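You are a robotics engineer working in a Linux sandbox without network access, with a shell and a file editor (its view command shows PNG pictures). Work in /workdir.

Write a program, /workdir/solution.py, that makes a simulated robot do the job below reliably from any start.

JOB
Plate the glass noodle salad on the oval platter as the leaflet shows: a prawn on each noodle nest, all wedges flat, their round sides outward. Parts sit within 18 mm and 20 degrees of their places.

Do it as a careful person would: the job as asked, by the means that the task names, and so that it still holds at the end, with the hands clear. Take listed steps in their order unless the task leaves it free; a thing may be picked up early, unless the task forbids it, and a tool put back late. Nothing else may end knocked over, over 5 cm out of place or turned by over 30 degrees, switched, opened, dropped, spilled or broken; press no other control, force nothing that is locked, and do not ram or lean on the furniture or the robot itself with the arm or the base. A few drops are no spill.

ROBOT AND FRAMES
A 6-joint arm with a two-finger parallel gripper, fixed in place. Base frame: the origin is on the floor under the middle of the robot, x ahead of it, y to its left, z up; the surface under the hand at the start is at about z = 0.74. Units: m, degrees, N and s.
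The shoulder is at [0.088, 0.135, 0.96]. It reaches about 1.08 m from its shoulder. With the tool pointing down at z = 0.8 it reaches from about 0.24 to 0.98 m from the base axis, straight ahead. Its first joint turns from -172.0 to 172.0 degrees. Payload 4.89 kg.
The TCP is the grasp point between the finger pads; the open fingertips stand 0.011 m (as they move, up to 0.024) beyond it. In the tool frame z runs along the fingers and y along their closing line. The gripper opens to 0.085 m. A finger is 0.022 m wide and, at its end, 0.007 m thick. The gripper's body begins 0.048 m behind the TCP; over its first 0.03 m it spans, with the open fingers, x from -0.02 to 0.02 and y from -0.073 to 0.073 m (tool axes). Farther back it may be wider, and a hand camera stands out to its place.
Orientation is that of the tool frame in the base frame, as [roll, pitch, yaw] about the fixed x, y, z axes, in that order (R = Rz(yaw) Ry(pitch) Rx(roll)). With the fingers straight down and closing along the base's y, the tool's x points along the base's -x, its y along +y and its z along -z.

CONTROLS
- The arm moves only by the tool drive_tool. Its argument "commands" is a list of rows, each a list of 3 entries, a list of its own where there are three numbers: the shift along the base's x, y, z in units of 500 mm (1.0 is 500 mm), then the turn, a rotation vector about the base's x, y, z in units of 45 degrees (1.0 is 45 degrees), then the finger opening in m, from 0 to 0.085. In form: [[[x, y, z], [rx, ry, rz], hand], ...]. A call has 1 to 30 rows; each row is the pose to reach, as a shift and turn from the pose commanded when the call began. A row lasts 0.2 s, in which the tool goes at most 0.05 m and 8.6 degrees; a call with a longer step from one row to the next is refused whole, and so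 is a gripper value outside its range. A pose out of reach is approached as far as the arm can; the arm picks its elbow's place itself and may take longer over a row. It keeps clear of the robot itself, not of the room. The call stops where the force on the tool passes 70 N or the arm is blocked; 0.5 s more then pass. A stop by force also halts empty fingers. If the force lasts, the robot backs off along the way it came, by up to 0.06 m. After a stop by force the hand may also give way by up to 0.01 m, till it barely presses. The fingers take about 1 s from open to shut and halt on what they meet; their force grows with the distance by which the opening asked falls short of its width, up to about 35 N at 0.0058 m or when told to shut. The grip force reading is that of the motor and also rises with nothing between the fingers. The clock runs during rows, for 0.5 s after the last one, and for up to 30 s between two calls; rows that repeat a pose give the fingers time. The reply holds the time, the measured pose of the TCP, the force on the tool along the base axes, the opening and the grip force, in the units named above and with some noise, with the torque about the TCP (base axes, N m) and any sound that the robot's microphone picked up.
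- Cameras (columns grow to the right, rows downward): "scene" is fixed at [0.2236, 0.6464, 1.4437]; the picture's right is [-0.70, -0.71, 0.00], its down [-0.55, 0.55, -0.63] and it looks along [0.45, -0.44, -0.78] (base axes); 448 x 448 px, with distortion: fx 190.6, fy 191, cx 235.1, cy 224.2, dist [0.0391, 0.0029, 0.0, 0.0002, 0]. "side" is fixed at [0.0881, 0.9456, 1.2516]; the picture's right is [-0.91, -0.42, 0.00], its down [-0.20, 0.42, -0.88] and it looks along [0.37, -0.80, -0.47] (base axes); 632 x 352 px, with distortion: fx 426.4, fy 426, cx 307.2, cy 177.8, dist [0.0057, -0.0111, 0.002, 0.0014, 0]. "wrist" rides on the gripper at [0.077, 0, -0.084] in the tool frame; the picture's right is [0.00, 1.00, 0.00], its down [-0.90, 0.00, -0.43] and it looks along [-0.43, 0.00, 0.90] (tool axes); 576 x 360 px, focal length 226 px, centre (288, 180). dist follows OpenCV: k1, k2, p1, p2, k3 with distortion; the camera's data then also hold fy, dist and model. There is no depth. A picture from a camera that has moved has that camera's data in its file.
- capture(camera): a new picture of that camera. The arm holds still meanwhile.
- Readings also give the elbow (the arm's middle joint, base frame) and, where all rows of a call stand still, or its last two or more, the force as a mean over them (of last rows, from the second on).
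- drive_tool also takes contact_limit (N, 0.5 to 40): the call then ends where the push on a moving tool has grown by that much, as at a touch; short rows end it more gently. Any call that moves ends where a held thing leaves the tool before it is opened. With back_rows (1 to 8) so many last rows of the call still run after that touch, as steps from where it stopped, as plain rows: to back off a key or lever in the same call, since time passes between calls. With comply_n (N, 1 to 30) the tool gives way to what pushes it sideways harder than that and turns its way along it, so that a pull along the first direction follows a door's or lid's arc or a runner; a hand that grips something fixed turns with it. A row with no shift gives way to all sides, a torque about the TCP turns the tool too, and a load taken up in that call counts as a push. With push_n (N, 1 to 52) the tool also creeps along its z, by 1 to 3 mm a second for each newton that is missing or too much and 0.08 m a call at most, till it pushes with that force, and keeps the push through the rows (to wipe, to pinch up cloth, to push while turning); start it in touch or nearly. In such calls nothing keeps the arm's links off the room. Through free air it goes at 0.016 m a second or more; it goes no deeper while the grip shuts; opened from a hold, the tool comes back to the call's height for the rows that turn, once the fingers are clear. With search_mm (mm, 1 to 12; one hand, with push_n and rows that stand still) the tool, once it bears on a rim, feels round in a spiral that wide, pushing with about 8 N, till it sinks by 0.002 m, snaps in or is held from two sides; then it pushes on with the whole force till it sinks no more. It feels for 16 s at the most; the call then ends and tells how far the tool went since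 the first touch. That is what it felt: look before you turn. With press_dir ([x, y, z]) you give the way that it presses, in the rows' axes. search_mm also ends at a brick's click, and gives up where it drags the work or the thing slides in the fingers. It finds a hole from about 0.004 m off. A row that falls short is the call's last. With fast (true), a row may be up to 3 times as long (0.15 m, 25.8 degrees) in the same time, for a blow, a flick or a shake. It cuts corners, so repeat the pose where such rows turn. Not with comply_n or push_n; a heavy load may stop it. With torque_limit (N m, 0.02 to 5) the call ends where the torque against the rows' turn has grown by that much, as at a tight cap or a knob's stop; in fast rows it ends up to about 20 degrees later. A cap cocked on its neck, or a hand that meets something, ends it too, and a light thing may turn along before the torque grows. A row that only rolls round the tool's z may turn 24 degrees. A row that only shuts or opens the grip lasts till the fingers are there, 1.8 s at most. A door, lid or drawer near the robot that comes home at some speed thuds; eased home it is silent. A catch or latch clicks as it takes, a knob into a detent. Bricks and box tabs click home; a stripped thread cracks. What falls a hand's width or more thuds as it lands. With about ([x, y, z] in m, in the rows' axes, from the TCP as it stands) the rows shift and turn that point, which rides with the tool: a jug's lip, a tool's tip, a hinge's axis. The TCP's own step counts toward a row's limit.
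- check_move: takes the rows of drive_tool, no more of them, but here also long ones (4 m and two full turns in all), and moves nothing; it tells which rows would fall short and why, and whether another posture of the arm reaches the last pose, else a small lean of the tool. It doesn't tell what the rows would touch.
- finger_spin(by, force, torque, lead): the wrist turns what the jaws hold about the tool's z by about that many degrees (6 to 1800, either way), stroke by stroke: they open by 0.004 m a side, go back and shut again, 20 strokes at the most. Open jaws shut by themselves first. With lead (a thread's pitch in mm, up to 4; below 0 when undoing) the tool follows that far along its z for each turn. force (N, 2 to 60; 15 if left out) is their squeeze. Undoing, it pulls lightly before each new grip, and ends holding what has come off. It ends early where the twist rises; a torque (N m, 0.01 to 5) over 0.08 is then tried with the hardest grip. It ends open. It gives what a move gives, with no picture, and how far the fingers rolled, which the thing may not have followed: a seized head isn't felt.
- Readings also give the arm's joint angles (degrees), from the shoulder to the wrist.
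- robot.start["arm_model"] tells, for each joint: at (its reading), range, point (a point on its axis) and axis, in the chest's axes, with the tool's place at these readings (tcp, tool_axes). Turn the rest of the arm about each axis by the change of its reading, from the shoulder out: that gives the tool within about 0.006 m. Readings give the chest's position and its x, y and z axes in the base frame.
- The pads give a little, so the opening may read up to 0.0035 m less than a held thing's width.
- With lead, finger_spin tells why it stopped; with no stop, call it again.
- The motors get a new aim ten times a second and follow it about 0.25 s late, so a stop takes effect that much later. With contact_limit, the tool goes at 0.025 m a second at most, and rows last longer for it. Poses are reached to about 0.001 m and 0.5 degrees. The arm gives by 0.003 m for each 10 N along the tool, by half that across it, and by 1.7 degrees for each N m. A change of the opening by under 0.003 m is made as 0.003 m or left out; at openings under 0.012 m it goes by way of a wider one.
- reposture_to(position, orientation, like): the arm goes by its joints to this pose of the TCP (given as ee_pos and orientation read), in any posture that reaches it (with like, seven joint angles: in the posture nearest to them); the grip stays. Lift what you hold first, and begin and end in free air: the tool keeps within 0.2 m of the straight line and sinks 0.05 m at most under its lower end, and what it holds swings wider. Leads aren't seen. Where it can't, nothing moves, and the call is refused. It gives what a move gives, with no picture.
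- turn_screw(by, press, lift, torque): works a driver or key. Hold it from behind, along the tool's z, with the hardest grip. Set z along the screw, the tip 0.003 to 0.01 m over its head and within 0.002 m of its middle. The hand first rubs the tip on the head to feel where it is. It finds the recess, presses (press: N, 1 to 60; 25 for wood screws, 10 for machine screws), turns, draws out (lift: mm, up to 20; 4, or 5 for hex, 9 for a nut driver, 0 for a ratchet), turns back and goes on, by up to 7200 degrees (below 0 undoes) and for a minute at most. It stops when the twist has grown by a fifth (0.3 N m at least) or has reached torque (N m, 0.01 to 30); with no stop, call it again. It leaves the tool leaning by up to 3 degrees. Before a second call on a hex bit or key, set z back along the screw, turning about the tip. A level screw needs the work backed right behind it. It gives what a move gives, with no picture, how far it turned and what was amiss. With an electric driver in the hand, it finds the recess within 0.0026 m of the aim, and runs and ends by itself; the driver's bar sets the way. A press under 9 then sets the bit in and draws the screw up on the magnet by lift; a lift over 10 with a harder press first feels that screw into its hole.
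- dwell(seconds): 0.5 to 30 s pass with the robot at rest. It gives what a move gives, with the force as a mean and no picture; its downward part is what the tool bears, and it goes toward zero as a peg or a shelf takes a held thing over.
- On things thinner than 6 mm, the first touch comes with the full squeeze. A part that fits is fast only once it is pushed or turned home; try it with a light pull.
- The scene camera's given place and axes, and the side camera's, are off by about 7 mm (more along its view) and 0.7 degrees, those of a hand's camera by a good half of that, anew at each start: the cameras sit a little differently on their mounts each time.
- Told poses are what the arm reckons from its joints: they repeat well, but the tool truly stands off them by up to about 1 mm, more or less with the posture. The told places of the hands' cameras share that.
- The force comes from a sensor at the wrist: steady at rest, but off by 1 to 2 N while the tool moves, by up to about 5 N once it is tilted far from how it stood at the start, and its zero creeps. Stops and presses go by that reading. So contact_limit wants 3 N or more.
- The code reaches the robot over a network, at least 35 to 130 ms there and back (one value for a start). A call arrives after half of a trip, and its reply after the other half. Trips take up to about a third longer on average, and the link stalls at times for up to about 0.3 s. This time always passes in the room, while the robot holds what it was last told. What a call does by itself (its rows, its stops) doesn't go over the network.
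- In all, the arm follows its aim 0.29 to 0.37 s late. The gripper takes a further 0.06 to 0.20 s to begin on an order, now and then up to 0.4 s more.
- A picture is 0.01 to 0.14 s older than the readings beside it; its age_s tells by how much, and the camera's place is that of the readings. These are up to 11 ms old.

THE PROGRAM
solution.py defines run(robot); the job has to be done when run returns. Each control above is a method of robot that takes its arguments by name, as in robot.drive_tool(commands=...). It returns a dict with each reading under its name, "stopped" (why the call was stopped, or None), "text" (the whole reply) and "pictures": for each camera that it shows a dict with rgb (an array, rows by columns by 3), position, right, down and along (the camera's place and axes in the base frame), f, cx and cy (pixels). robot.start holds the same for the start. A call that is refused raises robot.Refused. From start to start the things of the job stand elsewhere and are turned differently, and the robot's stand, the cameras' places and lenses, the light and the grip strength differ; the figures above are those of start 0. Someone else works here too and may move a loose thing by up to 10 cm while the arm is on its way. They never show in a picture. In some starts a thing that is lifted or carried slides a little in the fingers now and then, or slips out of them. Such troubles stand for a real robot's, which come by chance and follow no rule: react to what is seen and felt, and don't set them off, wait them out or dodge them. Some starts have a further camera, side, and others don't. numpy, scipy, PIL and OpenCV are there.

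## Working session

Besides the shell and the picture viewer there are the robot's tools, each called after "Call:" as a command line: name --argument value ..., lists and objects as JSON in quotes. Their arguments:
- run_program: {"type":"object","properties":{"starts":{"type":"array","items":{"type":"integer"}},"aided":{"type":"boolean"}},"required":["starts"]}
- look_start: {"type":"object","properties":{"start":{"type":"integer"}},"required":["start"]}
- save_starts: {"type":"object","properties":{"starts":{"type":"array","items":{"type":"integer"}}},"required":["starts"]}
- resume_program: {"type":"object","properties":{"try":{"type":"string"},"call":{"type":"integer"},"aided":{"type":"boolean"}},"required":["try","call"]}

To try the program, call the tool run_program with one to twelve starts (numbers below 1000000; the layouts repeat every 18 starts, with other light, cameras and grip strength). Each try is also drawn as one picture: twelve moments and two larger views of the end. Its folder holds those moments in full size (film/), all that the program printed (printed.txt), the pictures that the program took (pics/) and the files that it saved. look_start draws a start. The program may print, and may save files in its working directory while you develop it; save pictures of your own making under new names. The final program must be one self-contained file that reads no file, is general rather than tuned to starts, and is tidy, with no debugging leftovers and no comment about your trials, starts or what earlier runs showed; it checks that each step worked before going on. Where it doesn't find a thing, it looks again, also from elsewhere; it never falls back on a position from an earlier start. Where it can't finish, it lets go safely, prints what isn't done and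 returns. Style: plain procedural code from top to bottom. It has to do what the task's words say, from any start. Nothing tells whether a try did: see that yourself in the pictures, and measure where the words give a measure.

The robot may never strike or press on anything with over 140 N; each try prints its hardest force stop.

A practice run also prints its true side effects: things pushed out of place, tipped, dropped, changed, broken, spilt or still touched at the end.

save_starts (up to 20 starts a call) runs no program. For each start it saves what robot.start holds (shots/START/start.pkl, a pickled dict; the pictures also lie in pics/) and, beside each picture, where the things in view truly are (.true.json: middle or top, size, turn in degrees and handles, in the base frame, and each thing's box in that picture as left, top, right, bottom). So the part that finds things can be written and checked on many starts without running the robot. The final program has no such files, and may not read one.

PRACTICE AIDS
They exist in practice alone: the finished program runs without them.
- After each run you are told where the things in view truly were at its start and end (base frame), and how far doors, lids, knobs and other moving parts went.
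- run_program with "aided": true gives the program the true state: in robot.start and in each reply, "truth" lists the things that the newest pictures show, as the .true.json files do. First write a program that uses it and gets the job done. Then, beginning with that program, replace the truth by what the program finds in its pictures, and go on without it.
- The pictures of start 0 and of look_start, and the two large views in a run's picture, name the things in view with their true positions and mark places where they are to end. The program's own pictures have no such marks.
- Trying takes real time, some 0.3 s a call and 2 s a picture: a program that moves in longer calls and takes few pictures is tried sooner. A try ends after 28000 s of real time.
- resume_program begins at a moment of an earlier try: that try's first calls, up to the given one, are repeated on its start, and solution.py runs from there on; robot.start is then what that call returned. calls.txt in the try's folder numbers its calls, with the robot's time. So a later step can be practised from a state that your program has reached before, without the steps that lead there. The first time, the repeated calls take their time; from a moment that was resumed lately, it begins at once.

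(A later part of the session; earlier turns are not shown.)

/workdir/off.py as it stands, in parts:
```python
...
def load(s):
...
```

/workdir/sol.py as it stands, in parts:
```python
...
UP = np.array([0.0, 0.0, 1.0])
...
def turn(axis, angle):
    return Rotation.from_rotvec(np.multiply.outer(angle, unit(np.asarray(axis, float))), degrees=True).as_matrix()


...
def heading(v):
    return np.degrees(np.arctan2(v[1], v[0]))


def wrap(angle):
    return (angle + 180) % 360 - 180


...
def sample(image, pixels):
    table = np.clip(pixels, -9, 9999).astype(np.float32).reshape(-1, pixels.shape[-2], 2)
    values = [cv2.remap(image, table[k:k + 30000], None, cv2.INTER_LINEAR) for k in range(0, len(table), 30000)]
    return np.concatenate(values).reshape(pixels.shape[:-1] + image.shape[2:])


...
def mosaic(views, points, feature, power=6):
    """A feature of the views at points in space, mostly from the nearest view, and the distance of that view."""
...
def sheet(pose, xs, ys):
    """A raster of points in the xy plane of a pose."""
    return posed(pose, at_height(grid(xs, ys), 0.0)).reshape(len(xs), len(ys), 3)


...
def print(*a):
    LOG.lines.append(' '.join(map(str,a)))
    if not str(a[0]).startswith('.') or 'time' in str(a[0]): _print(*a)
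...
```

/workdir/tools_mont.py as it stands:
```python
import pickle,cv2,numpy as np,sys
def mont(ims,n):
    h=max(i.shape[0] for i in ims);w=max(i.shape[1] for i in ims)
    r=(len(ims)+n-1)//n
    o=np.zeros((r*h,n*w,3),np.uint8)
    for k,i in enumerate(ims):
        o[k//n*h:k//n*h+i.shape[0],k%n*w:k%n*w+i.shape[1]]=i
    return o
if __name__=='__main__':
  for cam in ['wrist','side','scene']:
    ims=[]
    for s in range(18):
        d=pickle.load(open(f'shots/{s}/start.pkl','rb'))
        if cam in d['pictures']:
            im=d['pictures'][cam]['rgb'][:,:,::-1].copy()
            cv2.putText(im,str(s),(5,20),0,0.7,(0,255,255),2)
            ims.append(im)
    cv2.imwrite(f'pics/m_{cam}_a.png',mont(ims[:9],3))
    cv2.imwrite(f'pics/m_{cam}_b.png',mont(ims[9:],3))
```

```bash
cd /workdir && cat src/h_grasp.py src/i_main.py src/z_trace.py
```

```text
# ---------------------------------------------------------------- planning a move

# By kind: the heights over a part's underside at which the pads bear on it, and those to which the tips may go.
BEARING = {"nest": (0.010, 0.018), "prawn": (0.004, 0.010), "bowl": (0.012, 0.024)}
TIP_HEIGHTS = {"nest": (0.005, 0.008, 0.0115), "prawn": (0.002, 0.004), "bowl": (0.007, 0.0115)}
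WEDGE_TIP_HEIGHTS = (0.0025, 0.005, 0.008, 0.0107)
# Soft food is dented when the jaws are sent more than a millimetre under its width, so they close by small steps.
GRIP_STEP = 0.0004
# By kind: the grip force that is enough, and how far under the part's width the jaws are sent at first and at most.
SQUEEZE = {"nest": (0.9, 0.0008, 0.006), "prawn": (0.8, 0.0, 0.006), "bowl": (10.0, 0.0016, 0.005)}
WEDGE_SQUEEZE = (0.8, 0.0004, 0.004)


def resting(part):
    """A part's frame with z up as it lies, and its body in that frame."""
    return make_pose(part.p, part.R @ part.stance.T), BODY[part.kind] @ part.stance.T


def is_standing(part):
    return tilt_of(part.stance) > 45


def closing_ways(part):
    """Directions in which the fingers may close on a part, in its resting frame, each with its cost."""
    if part.kind in ROUND:
        return [(angle, 0.0) for angle in range(0, 360, 15)]
    if part.kind == "prawn":
        return [(angle, abs(np.sin(np.radians(angle))) * 1.5) for angle in range(0, 360, 15)]
    return [(0, 0.0), (180, 0.0)] + ([] if is_standing(part) else [(90, 5.0), (-90, 5.0)])


def grasps(world, part):
    """Ways to hold a part, as tool poses in its resting frame, the best first."""
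    frame, body = resting(part)
    bottom, top = body[:, 2].min(), body[:, 2].max()
    low, high = BEARING.get(part.kind, (0.0, top - bottom))
    tip_heights = TIP_HEIGHTS.get(part.kind, WEDGE_TIP_HEIGHTS)
    if is_standing(part):
        low, tip_heights = high - 0.011, (high - 0.011, high - 0.008)
    now = yaw_and_lean(world, tool_pose(world))[0]
    options = []
    for angle, way_cost in closing_ways(part):
        spin = turn(UP, angle)
        spots = body @ spin
        sides = [spots[sign * spots[:, 1] > (sign * spots[:, 1]).max() - 0.0003].mean(0) for sign in (-1, 1)]
        width, middle = np.ptp(spots[:, 1]), np.mean(sides, axis=0)
        bearings = np.array([[[side[0], 0.0, bottom + z] for z in np.linspace(low, high, 27)] for side in sides])
        twist = abs(yaw_and_lean(world, make_pose(frame.p, frame.R @ spin @ DOWN))[0] - now)
        for pitch, height, offset in grid([0, 12, -12, 24, -24, 35, -35], tip_heights, np.arange(-0.012, 0.0121, 0.004)):
            R = turn([0, 1, 0], pitch) @ DOWN
            tip = np.array([middle[0] + offset, middle[1], bottom + height + 0.011 * abs(R[2, 0])])
            on_pad = (bearings - tip) @ R
            overlap = ((np.abs(on_pad[..., 0]) < 0.0085) & (on_pad[..., 2] < 0)).mean(1).min() * (high - low)
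            if overlap > 0.0019:
                cost = way_cost + abs(pitch) / 8 + 150 * abs(offset) + 0.012 / overlap + 40 * height + twist / 200
                options.append(make_pose(spin @ (tip - tip_of(width) * R[:, 2]), spin @ R, width=width, cost=cost))
    return sorted(options, key=lambda grasp: grasp.cost)


def tool_at(frame, grasp):
    return make_pose(posed(frame, grasp.p), frame.R @ grasp.R)


def away_from(pose):
    """The way up along which the pads slide past what is between them."""
    return unit(UP - pose.R[2, 1] * pose.R[:, 1])


def access(world, pose, width, load, parts, gaps):
    """The widest of the gaps with which the fingers get to the pose and away again, and the room left; or None."""
    room = headroom(world, pose, hand_points(width), parts)
    if room < 0.0004 or headroom(world, aloft(world, pose, np.r_[hand_points(width), load]), load, parts) < 0.004:
        return None
    for gap in gaps:
        if all(headroom(world, shifted(pose, back * away_from(pose)), hand_points(gap), parts) > 0.0004
               for back in (0.0, 0.01, 0.04)):
            return gap, room
    return None


def plan_move(world, part, goals):
    """The best way to bring a part's resting frame to one of the goals, or None."""
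    frame, body = resting(part)
    others = [other for other in world.parts if other is not part and not rides_on(other, part)]
    goals = [goal for goal in goals if has_room(world, posed(goal, body), others)]
    best = None
    for grasp in grasps(world, part) if goals else ():
        if best is not None and grasp.cost > best.cost:
            break
        pick, load = tool_at(frame, grasp), local(grasp, body)
        if any(apart(pick.p, old.p) < 0.005 and angle_between(pick.R, old.R) < 10 for old in world.failed):
            continue
        reach_in = access(world, pick, grasp.width, load, others, grasp.width + np.array([0.013, 0.009, 0.006]))
        if reach_in is None:
            continue
        cost = grasp.cost + 200 * (grasp.width + 0.013 - reach_in[0]) + (reach_in[1] < 0.0015)
        for goal in sorted(goals, key=lambda goal: goal.cost + angle_between(goal.R, frame.R) / 360):
            if best is not None and cost + goal.cost >= best.cost:
                break
            let_go = access(world, tool_at(goal, grasp), grasp.width, load, others, grasp.width + np.array([0.008, 0.005]))
            if let_go is not None:
                best = SimpleNamespace(cost=cost + goal.cost, grasp=grasp, pick=pick, goal=goal, load=load,
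                                       entry_gap=reach_in[0], exit_gap=let_go[0], snug=reach_in[1] < 0.0015)
    return best


def has_room(world, body, parts):
    """Whether a body can be set there without landing on anything but its support."""
    return (body[:, 2].min() > parts_height(parts, body, 0.0005).max() - 0.002
            and not furniture(world, body, 0.012).any())


def place_of(world, step):
    """The pose that a step of the recipe asks for; a prawn goes on the very middle of its nest."""
    kind, x, y, yaw = step
    p = posed(world.platter, [x, y, SIZE[kind][2] / 2 + (kind == "prawn") * SIZE["nest"][2]])
    for part in world.parts:
        if kind == "prawn" and part.kind == "nest" and apart(part.p, p) < 0.012:
            p = at_height(part.p, p[2])
    return make_pose(p, world.platter.R @ turn(UP, yaw))


def final_goals(world, part, step):
    """Poses for a part's resting frame at its place: any turn for a round part, and a little aside if need be."""
    if is_standing(part):
        return []
    place = place_of(world, step)
    yaws = range(0, 360, 15) if part.kind in ROUND else [0]
    outward = unit(at_height(place.p - world.platter.p, 0.0))
    shifts = [(0.0, 0 * UP)] + [(500 * way, way * turn(UP, angle) @ outward)
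                                for way in (0.003, 0.006) for angle in range(0, 360, 90)]
    return [make_pose(place.p + shift + 0.0005 * UP, place.R @ turn(UP, yaw), cost=cost)
            for cost, shift in shifts for yaw in yaws]


def staging_goals(world, part):
    """Poses on free flat spots in easy reach, from which a part can be gripped anew; a standing one is tipped over."""
    _, body = resting(part)
    spots = posed(world.table, grid(np.arange(world.near + 0.07, 0.15, 0.02), np.arange(-0.45, 0.45, 0.02), [0.0]))
    around = np.r_[ring(0.0, 0.0, 1), ring(0.025, 0.0, 12), ring(0.05, 0.0, 16)]
    others = [other for other in world.parts if other is not part]
    free = []
    for spot in sorted(spots, key=lambda spot: apart(spot, part.p)):
        points = spot + around
        levels = support(world, points)
        if (0.42 < np.hypot(*spot[:2]) < 0.78 and np.ptp(levels) < 1e-4 and oval_size(local(world.platter, spot)) > RIM
                and not parts_height(others, points, 0.015).any() and not furniture(world, points, 0.08).any()
                and all(apart(spot, other) > 0.07 for other in free)):
            free.append(at_height(spot, levels[0]))
        if len(free) == 3:
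            break
    goals = []
    for spot in free:
        for yaw, roll, lift in grid(range(0, 360, 30), *(([55, -55], [0.004, 0.008]) if is_standing(part) else ([0], [0.0005]))):
            R = turn(UP, yaw) @ turn([1, 0, 0], roll)
            goals.append(make_pose(spot + (lift - (body @ R.T)[:, 2].min()) * UP, R, cost=apart(spot, part.p) + 200 * lift))
    return goals


# ---------------------------------------------------------------- moving a part

def grip_forces(world):
    """Up to three readings of the grip force; single ones may be far off."""
    yield world.state["grip_force"]
    for _ in range(2):
        world.state = world.robot.dwell(seconds=0.5)
        yield world.state["grip_force"]


def holding(world):
    return any(force > 0.35 for force in grip_forces(world))


def grip(world, kind, width):
    """Close on a part by small steps until it is held just firmly enough; tells whether it is held."""
    enough, first, most = SQUEEZE.get(kind, WEDGE_SQUEEZE)
    force = 0.0
    for gap in width - np.arange(first, most, GRIP_STEP):
        if world.gap < gap + 0.0032:
            set_fingers(world, gap + 0.0036)
        set_fingers(world, gap)
        forces = list(grip_forces(world))
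        before, force = force, np.median(forces)
        trace("grip", round(world.gap, 4), world.state["finger_gap"], forces)
        if force >= enough or min(before, force) >= 0.45 * enough:
            return True
    return force >= 0.35


def while_held(world, motion):
    """Make a motion with a part in the fingers, and take it up again after a stop as long as the part is held."""
    for _ in range(4):
        arrived = motion()
        if not holding(world):
            return False
        if arrived:
            return True
    return False


def withdraw(world, gap):
    """Open the fingers and draw them up to travelling height."""
    if world.gap < gap:
        set_fingers(world, gap)
    here = tool_pose(world)
    clear = shifted(here, 0.025 * away_from(here))
    drive(world, through(world, [here, clear, aloft(world, clear, hand_points(gap))], 0.012))


def pick_up(world, part, plan):
    """Grip a part and lift it to travelling height; tells whether it came along."""
    set_fingers(world, plan.entry_gap)
    entry = shifted(plan.pick, 0.025 * away_from(plan.pick))
    if not travel(world, aloft(world, entry, hand_points(plan.entry_gap))):
        return False
    feel_to(world, entry)
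    short = feel_to(world, shifted(plan.pick, -0.0015 * plan.snug * UP))
    if world.state["stopped"] and short < 0.004:
        move(world, shifted(tool_pose(world), 0.0008 * UP))
    trace("down", short, world.state["stopped"], (tool_pose(world).p - plan.pick.p) * 1e3, world.state["force"])
    if short >= 0.004 or not grip(world, part.kind, plan.grasp.width):
        withdraw(world, plan.entry_gap)
        return False
    world.parts = [other for other in world.parts if other is not part and not rides_on(other, part)]
    world.held = plan
    plan.rise = tool_pose(world).p[2] - plan.pick.p[2]
    lifted = aloft(world, tool_pose(world), np.r_[hand_points(world.gap), plan.load])
    return while_held(world, lambda: move(world, lifted, 0.012))


def carry(world, part, plan):
    """Take the held part over its goal; tells whether it got there."""
    over = aloft(world, tool_at(plan.goal, plan.grasp), np.r_[hand_points(world.gap), plan.load])
    pace = (0.015, 4.0) if part.kind == "bowl" else (0.03, 7.0)
    return while_held(world, lambda: travel(world, over, plan.load, *pace))


def put_down(world, pose):
    """Lower the held part until the tool is at the pose or meets something, and let go."""
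    for _ in range(3):
        short = feel_to(world, pose)
        trace("placed", short, world.state["stopped"], world.state["force"], world.state["grip_force"])
        if short < 0.002 or "force" in (world.state["stopped"] or "") or not holding(world):
            break
    withdraw(world, world.held.exit_gap)
    world.held = None


def give_up_hold(world):
    """Set down right here whatever may still be between the fingers."""
    if world.held is not None and holding(world):
        here = tool_pose(world)
        points = posed(here, np.r_[hand_points(world.gap), world.held.load])
        floor = np.maximum(support(world, points), parts_height(world.parts, points, 0.0))
        put_down(world, shifted(here, -(points[:, 2] - floor).min() * UP))
    world.held = None


def choose_plan(world, part, step):
    """A move straight to the place of the step if there is one, else to a free spot on the table."""
    direct = plan_move(world, part, final_goals(world, part, step)) if step else None
    return direct or plan_move(world, part, staging_goals(world, part))


def transfer(world, part, step):
    """Look at a part from near by, move it toward the place of the step or aside, and look at where it has ended."""
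    plan = choose_plan(world, part, step)
    inspect(world, part.p, liked=plan and plan.pick.R)
    seen = [other for other in world.parts if other.kind == part.kind and apart(other.p, part.p) < 0.015]
    if not seen:
        print(f"The {part.kind} is not where it seemed to be.")
        inspect(world, part.p, 0.2)
        return
    part = seen[0]
    if step and fits(world, part, step):
        return
    plan = choose_plan(world, part, step)
    trace_plan(part, plan)
    if plan is None:
        world.stuck.append(part)
        return
    if not pick_up(world, part, plan):
        print(f"The {part.kind} did not come up.")
        world.failed.append(plan.pick)
        give_up_hold(world)
        inspect(world, part.p)
        return
    arrived = carry(world, part, plan)
    if arrived and on_platter(world, plan.goal):
        before = world.platter
        follow_platter(world)
        if world.platter is not before:
            plan.goal = carried_along(plan.goal, before, world.platter)
            arrived = carry(world, part, plan)
    if arrived:
        put_down(world, shifted(tool_at(plan.goal, plan.grasp), plan.rise * UP))
        inspect(world, plan.goal.p)
    else:
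        print(f"The {part.kind} did not get to its place.")
        give_up_hold(world)
        inspect(world, at_height(tool_pose(world).p, part.p[2]), 0.15)


# ---------------------------------------------------------------- the job

LENIENT = 1.6
MOST_TRIES = 9


def fits(world, part, step, slack=1.0):
    """Whether a part lies as a step of the recipe asks."""
    place = place_of(world, step)
    turned = 0 if part.kind in ROUND else abs(wrap(heading(part.R[:, 0]) - heading(place.R[:, 0])))
    return (part.kind == step[0] and apart(part.p, place.p) < 0.008 * slack and abs(part.p[2] - place.p[2]) < 0.007
            and turned < 10 * slack and tilt_of(part.R) < 11 * slack)


def is_done(world, step):
    """Whether a step is done; less is asked of it once it has been tried a few times."""
    return any(fits(world, part, step, 1.0 if world.tries[step] < 3 else LENIENT) for part in world.parts)


def is_plated(world, part, steps):
    return any(fits(world, part, step, LENIENT) for step in steps)


def spare_parts(world, step):
    """The parts that are free for a step, the nearest first and those that could not be gripped last."""
    other_steps = [other for other in RECIPE if other != step]
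    spare = [part for part in world.parts if part.kind == step[0] and not is_plated(world, part, other_steps)]
    place = place_of(world, step)
    return sorted(spare, key=lambda part: apart(part.p, place.p) + sum(apart(part.p, old.p) < 0.01 for old in world.stuck))


def search(world, step):
    """Look for a missing part: at its place, over the whole table, at doubtful sightings, and from lower down."""
    print(f"Looking for another {step[0]}.")
    inspect(world, place_of(world, step).p, 0.09, turn(UP, 90) @ tool_pose(world).R)
    if spare_parts(world, step):
        return
    take_stock(world, sweep(world))
    hints = [(part.p, 0.065) for part in world.hints if part.kind == step[0]][:4]
    spots = posed(world.table, grid(np.arange(world.near + 0.08, 0.45, 0.14), np.arange(-0.5, 0.6, 0.2), [0.015]))
    for point, standoff in hints + [(spot, 0.15) for spot in spots if np.hypot(*spot[:2]) < 1.05]:
        if spare_parts(world, step):
            return
        inspect(world, point, standoff, turn(UP, heading(point)) @ DOWN)


def in_the_way(world, part, step):
    """What has to go first: a stray part at the step's place, or the nearest neighbour of a part out of reach."""
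    if plan_move(world, part, final_goals(world, part, step)):
        return None
    loose = [other for other in world.parts if other is not part and not any(rides_on(top, other) for top in world.parts)]
    near = [other for other in loose if apart(other.p, place_of(world, step).p) < 0.06 and not is_plated(world, other, RECIPE)]
    if not near and any(apart(part.p, old.p) < 0.01 for old in world.stuck):
        near = sorted((other for other in loose if apart(other.p, part.p) < 0.07), key=lambda other: apart(other.p, part.p))
    return next((other for other in near if choose_plan(world, other, None)), None)


def attempt(world, step):
    """One try at a step of the recipe."""
    world.tries[step] += 1
    trace("step", step, world.tries[step], world.state["time"])
    if not spare_parts(world, step):
        search(world, step)
    spare = spare_parts(world, step)
    if not spare:
        world.tries[step] += MOST_TRIES // 2
    elif not is_done(world, step):
        obstacle = in_the_way(world, spare[0], step)
        transfer(world, *((spare[0], step) if obstacle is None else (obstacle, None)))


def plate(world):
    """Work through the recipe and look the platter over, again while something is amiss."""
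    for _ in range(4):
        for step in RECIPE:
            while not is_done(world, step) and world.tries[step] < MOST_TRIES:
                attempt(world, step)
        for x, y in grid([-0.09, 0.0, 0.09], [-0.035, 0.035]):
            inspect(world, posed(world.platter, [x, y, 0.015]), 0.08, turn(UP, heading(world.platter.p)) @ DOWN)
        if all(is_done(world, step) or world.tries[step] >= MOST_TRIES for step in RECIPE):
            return


def run(robot):
    world = SimpleNamespace(
        robot=robot, state=robot.start, gap=OPEN, held=None,
        shoulder=np.array(robot.start["chest position"]) + [0.06, 0, 0], leaflet=None, cloth=None, boards=[],
        parts=[], hints=[], failed=[], stuck=[], tries=dict.fromkeys(RECIPE, 0))
    trace_start(world)
    if not survey(world):
        print("Not done: the platter was not found.")
        return
    trace_world(world)
    plate(world)
    travel(world, camera_over(world.platter.p * [0.8, 0.8, 1], world.table.p[2] + HIGH, heading(world.platter.p)))
    trace_end(world)
    for step in RECIPE:
        if not is_done(world, step):
            print(f"Not done: the {step[0]} at ({step[1]}, {step[2]}) on the platter.")




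import pickle, time
LOG = SimpleNamespace(looks=[], t0=time.time())
def fmt(a):
    if isinstance(a, (np.ndarray, list)) and len(a) and not isinstance(a[0], str): return str(np.round(np.asarray(a, float), 4).tolist())
    return str(round(float(a), 4)) if isinstance(a, (float, np.floating)) else str(a)
LOG.lines=[]
_print=print
def print(*a):
    LOG.lines.append(' '.join(map(str,a)))
    if not str(a[0]).startswith('.') or 'time' in str(a[0]): _print(*a)
def trace(*a): print('.', *map(fmt, a))
def show(q):
    t = ''
    T = [t for t in LOG.world.state.get('truth') or [] if q.kind in t['name'] and apart(np.array(t['centre']), q.p) < .02]
    if T: t = f" err{np.round((q.p - T[0]['centre']) * 1e3).astype(int).tolist()},{wrap(heading(q.R[:, 0]) - T[0]['yaw']) * (q.kind not in ROUND):.0f},t{T[0]['tilt']}"
    return f"{q.kind}{np.round(q.p * 1e3).astype(int).tolist()} y{heading(q.R[:, 0]):.0f} t{tilt_of(q.R):.0f}{'F' if q.R[2, 2] < -.5 else ''} s{q.sure:.2f}{t}"
def trace_parts(name, parts): print('.', name, ' | '.join(map(show, parts)))
def trace_look(world, point, views, found):
    LOG.looks.append((point, [v.picture for v in views], world.state.get('truth'), world.platter))
    trace_parts(f'look{len(LOG.looks) - 1}', sorted(found, key=lambda q: apart(q.p, point))[:7])
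def trace_plan(part, plan):
    if plan is None: return print('. no plan')
    print(f". plan {part.kind} cost {plan.cost:.1f} width {plan.grasp.width:.4f} entry {plan.entry_gap:.4f} snug {plan.snug} lean {tilt_of(plan.pick.R):.0f} rel {fmt(plan.grasp.p)} goal {fmt(plan.goal.p)} {'' if on_platter(LOG.world, plan.goal) else 'STAGE'}")
def trace_start(world): LOG.world = world
def trace_world(world):
    LOG.survey = dict({k: v for k, v in vars(world).items() if k not in ('robot', 'views')}, pictures=[v.picture for v in world.views])
    LOG.survey = pickle.loads(pickle.dumps(LOG.survey))
    print('. table', fmt([heading(world.table.R[:, 0]), world.near, world.far, world.right, world.left]), 'boards', [fmt(b.half * 2) for b in world.boards], 'leaflet', world.leaflet and fmt(world.leaflet.p))
def trace_end(world):
    for step in RECIPE:
        pl = place_of(world, step)
        for q in world.parts:
            if q.kind == step[0] and apart(q.p, pl.p) < .025: print('. end', step, np.round(local(world.platter, q.p)[:2] * 1e3, 1), round(wrap(heading(q.R[:, 0]) - heading(pl.R[:, 0]))) * (q.kind not in ROUND), round(tilt_of(q.R)), round(q.sure, 2), world.tries[step])
    print('. time', world.state['time'], 'real', round(time.time() - LOG.t0))
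_run = run
def run(robot):
    try: _run(robot)
    finally: open('trace.txt','w').write('\n'.join(LOG.lines)+'\n'); pickle.dump(dict(survey=getattr(LOG, 'survey', None), looks=LOG.looks), open('log.pkl', 'wb'))
```

```bash
cd /workdir && for f in off.py rl.py t12.py t14.py t17.py t21.py t23.py t25.py; do echo "=== $f"; cat $f; done; ls runs runs/009_start0 | head -60
```

```text
=== off.py
import pickle,numpy as np,cv2,time,sys
import sol
from sol import *
from tools_mont import mont
CAL=pickle.load(open('data/cal.pkl','rb'))
def kind_of(t): return ([k for k in SIZE if k in t['name']]+['other'])[0]
def load(s):
    D=pickle.load(open(f'data/d{s}.pkl','rb')); T=D['truth']; c=CAL[s]
    plat=make_pose([c[0],c[1],.746],turn(UP,np.degrees(c[2])))
    V=[make_view(r['pictures']['wrist'],c[3:9]) for r in D['survey']]
    px=project(V[1],posed(plat,oval(1.09)+[0,0,.005])); w=sample(V[1].picture['rgb'],px)
    white=np.median(log_colour(w[(w.min(1)>60)&(px[:,1]<200)]),0)
    for v in V: develop(v,white)
    C=[(t,[develop(make_view(r['pictures']['wrist'],c[3:9]),white) for r in ps]) for t,ps in D['close']]
    return D,plat,V,C,white
def crop(v,P,draw=None,size=.08,n=200):
    uv=project(v,P); d=(P-v.at)@v.axes[2]; w=size*226/d; k=n/w
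    M=np.array([[k,0,n/2-k*uv[0]],[0,k,n/2-k*uv[1]]])
    im=cv2.warpAffine(v.picture['rgb'],M,(n,n),flags=cv2.INTER_CUBIC)[...,::-1].copy()
    if draw is not None:
        px,nn=outline_in(v,draw[0],draw[1].p[None],draw[1].R[None])
        for q,m in zip(px[0],nn[0]):
            if np.abs(m).sum()>0: cv2.circle(im,tuple(np.round(M@np.r_[q,1]).astype(int)),1,(255,255,0),-1)
    return im
def seen(v,P):
    return sample(v.free,project(v,P+ring(.022,0,8))).min()>.5 and (P-v.at)@v.axes[2]>.05
=== rl.py
from off import *
import glob
def load_run(n):
    d=glob.glob(f'runs/{n:03d}_*')[0] if isinstance(n,int) else n
    L=pickle.load(open(d+'/log.pkl','rb')); w=SimpleNamespace(**L['survey']); return w,L['looks']
def dv(w,pics): return [develop(make_view(p,w.mount),w.white) for p in pics]
def refind(w,look,radius=.072):
    point,pics,T,w.platter=look; V=dv(w,pics); steps=np.arange(-radius-.03,radius+.03,.002)
    return V,find_parts(w,V,point,radius)
=== t12.py
from t11 import *
ims=[]; G={}
for s in map(int,sys.argv[1:]):
    D,w,C=world_of(s); t0=time.time()
    P=sheet(w.table,np.arange(w.near-.02,w.far,.002),np.arange(w.right,w.left,.002))
    F=find_parts(w,w.views,w.table.p,.7); T=D['truth'][1:]; used=set(); out=[]
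    for t in T:
        k=kind_of(t); c=np.array(t['centre']); m=[i for i,f in enumerate(F) if f.kind==k and apart(f.p,c)<.015]
        if not m:
            if any(in_sight(w,v,c) for v in w.views): out.append(f'MISS {k} {c}'); ims.append(crop(min([v for v in w.views if in_sight(w,v,c)],key=lambda v:np.linalg.norm(v.at-c)),c,None,.09,130))
            continue
        f=F[m[0]]; used.add(m[0]); e=(f.p-c)*1e3; dy=wrap(heading(f.R[:,0])-t['yaw'])*(k not in ROUND); G.setdefault(k,[]).append(f.sure)
        if abs(e).max()>7 or abs(dy)>20 or (abs(tilt_of(f.R)-t['tilt'])>12 and k!='nest') or f.sure<.95: out.append(f'{k} e{e.round()} dy{dy:.0f} t{t["tilt"]}/{tilt_of(f.R):.0f} s{f.sure:.2f}')
    for i,f in enumerate(F):
        if i not in used and f.sure>.85:
            out.append(f'+{f.kind}:{f.sure:.2f}'+(f't{tilt_of(f.R):.0f}' if tilt_of(f.R)>1 else ''))
            if f.kind not in('lime','bowl') and f.sure>.9: ims.append(crop(min([v for v in w.views if seen(v,f.p)] or w.views,key=lambda v:np.linalg.norm(v.at-f.p)),f.p,(OUTLINE[f.kind,tilt_of(f.R)>45],f),.09,130))
    print(s,round(time.time()-t0),' | '.join(out),flush=True)
for k,g in G.items(): print(k,np.percentile(g,[0,5,25,50]).round(2))
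if ims: cv2.imwrite(f'pics/a{sys.argv[1]}.png',mont(ims[:36],12))
=== t14.py
from t11 import *
for s in map(int,sys.argv[1:]):
    D,w,C=world_of(s); w.state=D['start']; w.shoulder=np.array([.06,0,.96]); w.failed=[]; w.gap=OPEN
    if w.platter.R[:,1]@w.table.R[:,0]<0: w.platter.R=turn(UP,180)@w.platter.R
    w.parts=[make_pose(t['centre'],turn(UP,t['yaw']),kind=kind_of(t),stance=np.eye(3),tilt=t['tilt']) for t in D['truth'][1:]]
    out=[];t0=time.time()
    for step in RECIPE:
        c=[p for p in w.parts if p.kind==step[0] and not on_platter(w,p)]
        if not c: continue
        p=c[0]; pl=plan_move(w,p,final_goals(w,p,step)); tag=''
        if pl is None: pl=plan_move(w,p,staging_goals(w,p)); tag='STAGE'
        if pl is None: out.append(f'NONE {p.kind} {p.p} t{p.tilt}')
        else:
            pts=np.r_[hand_points(pl.grasp.width),pl.load]
            r=route(w,aloft(w,pl.pick,pts),aloft(w,tool_at(pl.goal,pl.grasp),pts),pts,[q for q in w.parts if q is not p])
            vp=next(viewpoints(w,p.p,.065,pl.pick.R),None)
            if pl.cost>4.5 or tag or r is None or len(r)>2 or vp is None: out.append(f'{tag}{p.kind}{p.p[:2]} t{p.tilt} c{pl.cost:.1f} w{pl.grasp.width:.3f} lean{tilt_of(pl.pick.R):.0f} snug{int(pl.snug)} r{r and len(r)} {"NOVIEW" if vp is None else ""}')
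        q=place_of(w,step); p.p,p.R=q.p,q.R
    print(s,round(time.time()-t0),' | '.join(out),flush=True)
=== t17.py
# refit all looks of a run against truth
from rl import *
import sys
from multiprocessing import Pool
def one(a):
    n,i=a
    w,L=RUN[n]; t0=time.time(); V,F=refind(w,L[i]); dt=time.time()-t0
    point,_,T,_=L[i]; out=[]
    for t in T or []:
        P=np.array(t['centre']); k=kind_of(t)
        if k=='other' or apart(P,point)>.072 or not all(in_sight(w,v,P) for v in V): continue
        m=[f for f in F if f.kind==k and apart(f.p,P)<.015]
        cov=k=='nest' and any('prawn' in u['name'] and apart(np.array(u['centre']),P)<.02 for u in T)
        if cov: k='nestcov'
        if k=='prawn' and P[2]>.77: k='prawnup'
        if not m: out.append((k,n,i,apart(P,point),None)); continue
        f=m[0]; out.append((k,n,i,apart(P,point),[*((f.p-P)*1e3),wrap(heading(f.R[:,0])-t['yaw'])*(f.kind not in ROUND),tilt_of(f.R)-t['tilt']+180*(f.R[2,2]<-.5),f.sure]))
    for f in F:
        if f.sure>.85 and apart(f.p,point)<.072 and f.kind not in('bowl','lime') and not any(kind_of(t)==f.kind and apart(np.array(t['centre']),f.p)<.015 for t in T or []): out.append(('false',n,i,apart(f.p,point),[f.kind,f.p.round(3),round(f.sure,2)]))
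    return out,dt
RUN={n:load_run(n) for n in sys.argv[1:] for n in [int(n) if n.isdigit() else n]}
with Pool(2) as p: R=p.map(one,[(n,i) for n in RUN for i in range(len(RUN[n][1]))])
print('time/look',np.mean([r[1] for r in R]))
E={}
for o in sum((r[0] for r in R),[]):
    k,n,i,d,e=o
    if k=='false': print(o); continue
    if e is None:
        if k!='nestcov': print('miss',k,n,i,round(d,3))
        continue
    E.setdefault(k,[]).append(e)
    if k!='nestcov' and (np.abs(e[:3]).max()>3.5 or abs(e[3])>7 or abs(e[4])>7 or e[5]<1): print(k,n,i,round(d,3),np.round(e,1))
for k,e in E.items(): e=np.array(e); print(k,len(e),'med',np.median(e,0).round(1),'sd',e.std(0).round(1),'sure pct',np.percentile(e[:,5],[0,10,50]).round(2))
=== t21.py
# in-hand pictures of a run: python t21.py dir [first last]
from off import *
import glob
ims=[]
for a in sys.argv[1:]:
    d,*rng=a.split(':')
    fs=sorted(glob.glob(f'runs/{d}/pics/*_wrist.png'),key=lambda f:int(f.split('/')[-1].split('_')[0]))
    C=[(int(l.split()[0]),float(l.split()[1])) for l in open(f'runs/{d}/calls.txt') if 'capture' in l]; calls=[c[0] for c in C]
    for i,(c,t) in enumerate(C):
        if c-2 not in calls and c+2 not in calls and c>55 and (not rng or any(float(r.split('-')[0])<t<float(r.split('-')[1]) for r in rng)):
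            im=cv2.resize(cv2.imread(fs[i+1])[130:330,188:388],None,fx=1.2,fy=1.2); cv2.putText(im,f'{d[4:]} {t}',(3,14),0,.5,(255,255,255)); ims.append(im)
cv2.imwrite('pics/a.png',mont(ims[:24],6))
=== t23.py
# crops of looks: python t23.py dir i,j,k [size]
from rl import *
w,L=load_run('runs/'+sys.argv[1]); ims=[]; size=float(sys.argv[3]) if len(sys.argv)>3 else .1
for i in map(int,sys.argv[2].split(',')):
    V,F=refind(w,L[i]); P=L[i][0]; f=min(F,key=lambda f:apart(f.p,P)) if F else None
    for v in V:
        im=crop(v,P,f and (OUTLINE[f.kind,tilt_of(f.R)>45],f),size,220); cv2.putText(im,f'{i} '+(f'{f.kind} t{tilt_of(f.R):.0f} s{f.sure:.2f}' if f else ''),(3,14),0,.45,(255,255,255)); ims.append(im)
cv2.imwrite('pics/a.png',mont(ims,6))
=== t25.py
from off import *
from scipy.optimize import linprog
W=pickle.load(open('data/worlds.pkl','rb'))
def st(w,k,t,sole):
    pts=sole@turn(UP,t['yaw']).T; P=np.array(t['centre']); h=support(w,P+pts)
    a,b,c=linprog([1,0,0],A_ub=-np.c_[np.ones(len(pts)),pts[:,:2]],b_ub=-h,bounds=(None,None)).x
    n=unit(np.array([-b,-c,1])); return np.degrees(np.arccos(n[2])),(a+SIZE[k][2]/2/n[2]-P[2])*1e3
for s,(w,T) in enumerate(W):
    for t in T:
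        k=kind_of(t)
        S={'nest':[ring(r,0) for r in(.019,.022,.025)],'prawn':[prawn_spine()[0]*f for f in (1,1.15,1.3)]}.get(k) or [wedge_rim(k,0)]
        r=[st(w,k,t,np.r_[x,x*.5]) for x in S]
        if t['tilt'] or max(x[0] for x in r)>2: print(s,k,'true',t['tilt'],np.round(r).astype(int).tolist())
runs:
002_start0
003_start0
004_start0
005_start0
005_start13
005_start2
005_start5
006_start0
006_start1
006_start2
006_start3
006_start4
006_start5
006_start6
006_start7
006_start8
007_start10
007_start11
007_start12
007_start13
007_start14
007_start15
007_start16
007_start17
007_start9
008_start3
009_start0
009_start17
009_start6
009_start8
010_start0
010_start8

runs/009_start0:
calls.txt
film
film.png
log.pkl
pics
printed.txt
solution.py
trace.txt
```

View /workdir/start0/pics/000_scene.png

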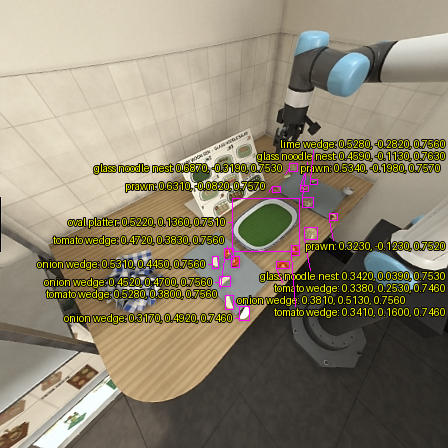

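View /workdir/runs/009_start6/film.png

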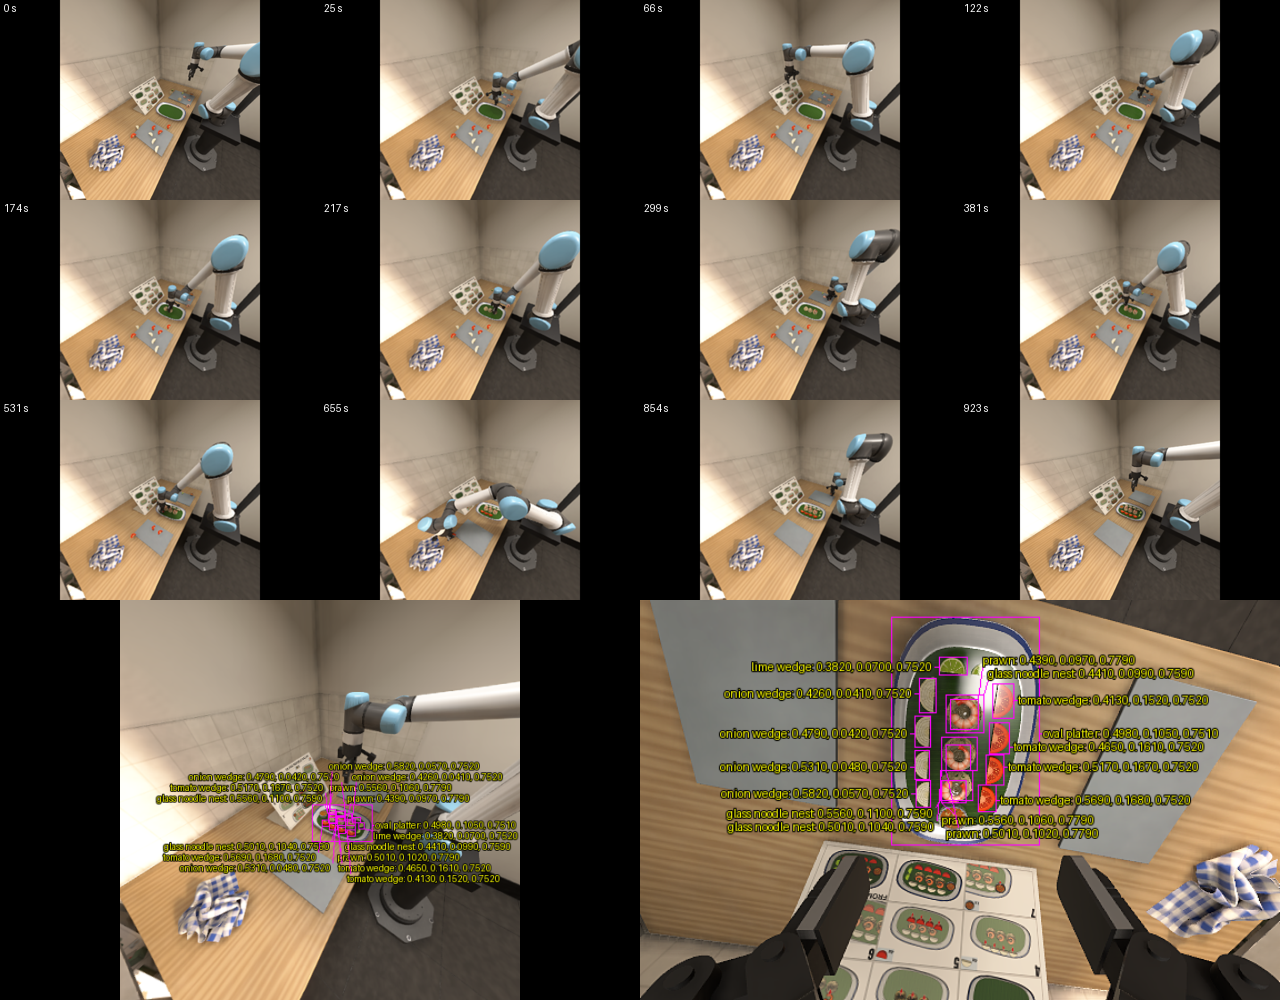

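```bash
cd /workdir && ls pics | head -50; ls runs/009_start6/film; python - <<'E'
import pickle,numpy as np
from off import *
W=pickle.load(open('data/worlds.pkl','rb'))
for s,(w,T) in enumerate(W):
    print(s, round(heading(w.table.R[:,0])), 'platter x rel table', round(wrap(heading(w.platter.R[:,0])-heading(w.table.R[:,0]))), 'leaflet rel', round(wrap(heading(w.leaflet.R[:,0])-heading(w.table.R[:,0]))), pickle.load(open(f'data/d{s}.pkl','rb'))['truth'][0])
E
```

```text
a.png
a0.png
a9.png
b.png
close.png
l0.png
leaf_0.png
leaf_all.png
m_scene_a.png
m_scene_b.png
m_side_a.png
m_side_b.png
m_wrist_a.png
m_wrist_b.png
orth.png
sr.png
sr_full.png
00_0s.png
01_25s.png
02_66s.png
03_122s.png
04_174s.png
05_217s.png
06_299s.png
07_381s.png
08_531s.png
09_655s.png
10_854s.png
11_923s.png
0 0 platter x rel table -91 leaflet rel 1 {'name': 'oval platter', 'centre': [0.522, 0.136, 0.751], 'size': [0.346, 0.216, 0.022], 'yaw': -90.0, 'tilt': 0, 'foot_top_z': [0.74, 0.762]}
1 45 platter x rel table -89 leaflet rel 13 {'name': 'oval platter', 'centre': [0.36, 0.506, 0.751], 'size': [0.346, 0.216, 0.022], 'yaw': -43.0, 'tilt': 0, 'foot_top_z': [0.74, 0.762]}
2 0 platter x rel table -86 leaflet rel -1 {'name': 'oval platter', 'centre': [0.515, 0.084, 0.751], 'size': [0.346, 0.216, 0.022], 'yaw': -86.0, 'tilt': 0, 'foot_top_z': [0.74, 0.762]}
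3 0 platter x rel table -16 leaflet rel 7 {'name': 'oval platter', 'centre': [0.46, 0.026, 0.751], 'size': [0.346, 0.216, 0.022], 'yaw': -16.0, 'tilt': 0, 'foot_top_z': [0.74, 0.762]}
4 45 platter x rel table -87 leaflet rel -4 {'name': 'oval platter', 'centre': [0.413, 0.453, 0.751], 'size': [0.346, 0.216, 0.022], 'yaw': -42.0, 'tilt': 0, 'foot_top_z': [0.74, 0.762]}
5 0 platter x rel table -88 leaflet rel -3 {'name': 'oval platter', 'centre': [0.549, 0.031, 0.751], 'size': [0.346, 0.216, 0.022], 'yaw': -88.0, 'tilt': 0, 'foot_top_z': [0.74, 0.762]}
6 0 platter x rel table -174 leaflet rel 2 {'name': 'oval platter', 'centre': [0.498, 0.105, 0.751], 'size': [0.346, 0.216, 0.022], 'yaw': -174.0, 'tilt': 0, 'foot_top_z': [0.74, 0.762]}
7 0 platter x rel table -94 leaflet rel 13 {'name': 'oval platter', 'centre': [0.57, 0.126, 0.751], 'size': [0.346, 0.216, 0.022], 'yaw': -94.0, 'tilt': 0, 'foot_top_z': [0.74, 0.762]}
8 0 platter x rel table -91 leaflet rel 2 {'name': 'oval platter', 'centre': [0.545, 0.116, 0.751], 'size': [0.346, 0.216, 0.022], 'yaw': -91.0, 'tilt': 0, 'foot_top_z': [0.74, 0.762]}
9 45 platter x rel table -90 leaflet rel -14 {'name': 'oval platter', 'centre': [0.373, 0.39, 0.751], 'size': [0.346, 0.216, 0.022], 'yaw': -45.0, 'tilt': 0, 'foot_top_z': [0.74, 0.762]}
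10 45 platter x rel table -95 leaflet rel 8 {'name': 'oval platter', 'centre': [0.356, 0.611, 0.751], 'size': [0.346, 0.216, 0.022], 'yaw': -50.0, 'tilt': 0, 'foot_top_z': [0.74, 0.762]}
11 45 platter x rel table -88 leaflet rel 9 {'name': 'oval platter', 'centre': [0.407, 0.532, 0.751], 'size': [0.346, 0.216, 0.022], 'yaw': -43.0, 'tilt': 0, 'foot_top_z': [0.74, 0.762]}
12 45 platter x rel table -88 leaflet rel -7 {'name': 'oval platter', 'centre': [0.354, 0.449, 0.751], 'size': [0.346, 0.216, 0.022], 'yaw': -42.0, 'tilt': 0, 'foot_top_z': [0.74, 0.762]}
13 0 platter x rel table -89 leaflet rel -5 {'name': 'oval platter', 'centre': [0.509, 0.117, 0.751], 'size': [0.346, 0.216, 0.022], 'yaw': -89.0, 'tilt': 0, 'foot_top_z': [0.74, 0.762]}
14 45 platter x rel table 90 leaflet rel -3 {'name': 'oval platter', 'centre': [0.494, 0.439, 0.751], 'size': [0.346, 0.216, 0.022], 'yaw': 135.0, 'tilt': 0, 'foot_top_z': [0.74, 0.762]}
15 0 platter x rel table 4 leaflet rel -7 {'name': 'oval platter', 'centre': [0.593, 0.071, 0.751], 'size': [0.346, 0.216, 0.022], 'yaw': 5.0, 'tilt': 0, 'foot_top_z': [0.74, 0.762]}
16 0 platter x rel table 149 leaflet rel 1 {'name': 'oval platter', 'centre': [0.431, 0.137, 0.751], 'size': [0.346, 0.216, 0.022], 'yaw': 149.0, 'tilt': 0, 'foot_top_z': [0.74, 0.762]}
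17 45 platter x rel table 170 leaflet rel 5 {'name': 'oval platter', 'centre': [0.366, 0.478, 0.751], 'size': [0.346, 0.216, 0.022], 'yaw': -145.0, 'tilt': 0, 'foot_top_z': [0.74, 0.762]}
```

```bash
cd /workdir && export OMP_NUM_THREADS=1 OPENBLAS_NUM_THREADS=1 && cat > t26.py <<'E'
from off import *
ims=[]
for s in (0,3,6,14,15,16,17,1):
    D,plat,V,C,white=load(s)
    yaw=D['truth'][0]['yaw']
    if abs(wrap(heading(plat.R[:,0])-yaw))>90: plat.R=turn(UP,180)@plat.R
    P=sheet(plat,np.arange(-.19,.19,.001),np.arange(-.125,.125,.001))
    im,d=mosaic(V,P,lambda v,px:sample(v.picture['rgb'].astype(np.float32),px))
    im=np.clip(im.transpose(1,0,2)[::-1]*1.3,0,255).astype(np.uint8)[...,::-1].copy()
    cv2.putText(im,f'{s} yaw {yaw}',(3,14),0,.5,(0,0,255)); ims.append(im)
cv2.imwrite('pics/a.png',mont(ims,4))
E
python t26.py
```

```text
(no output)
```

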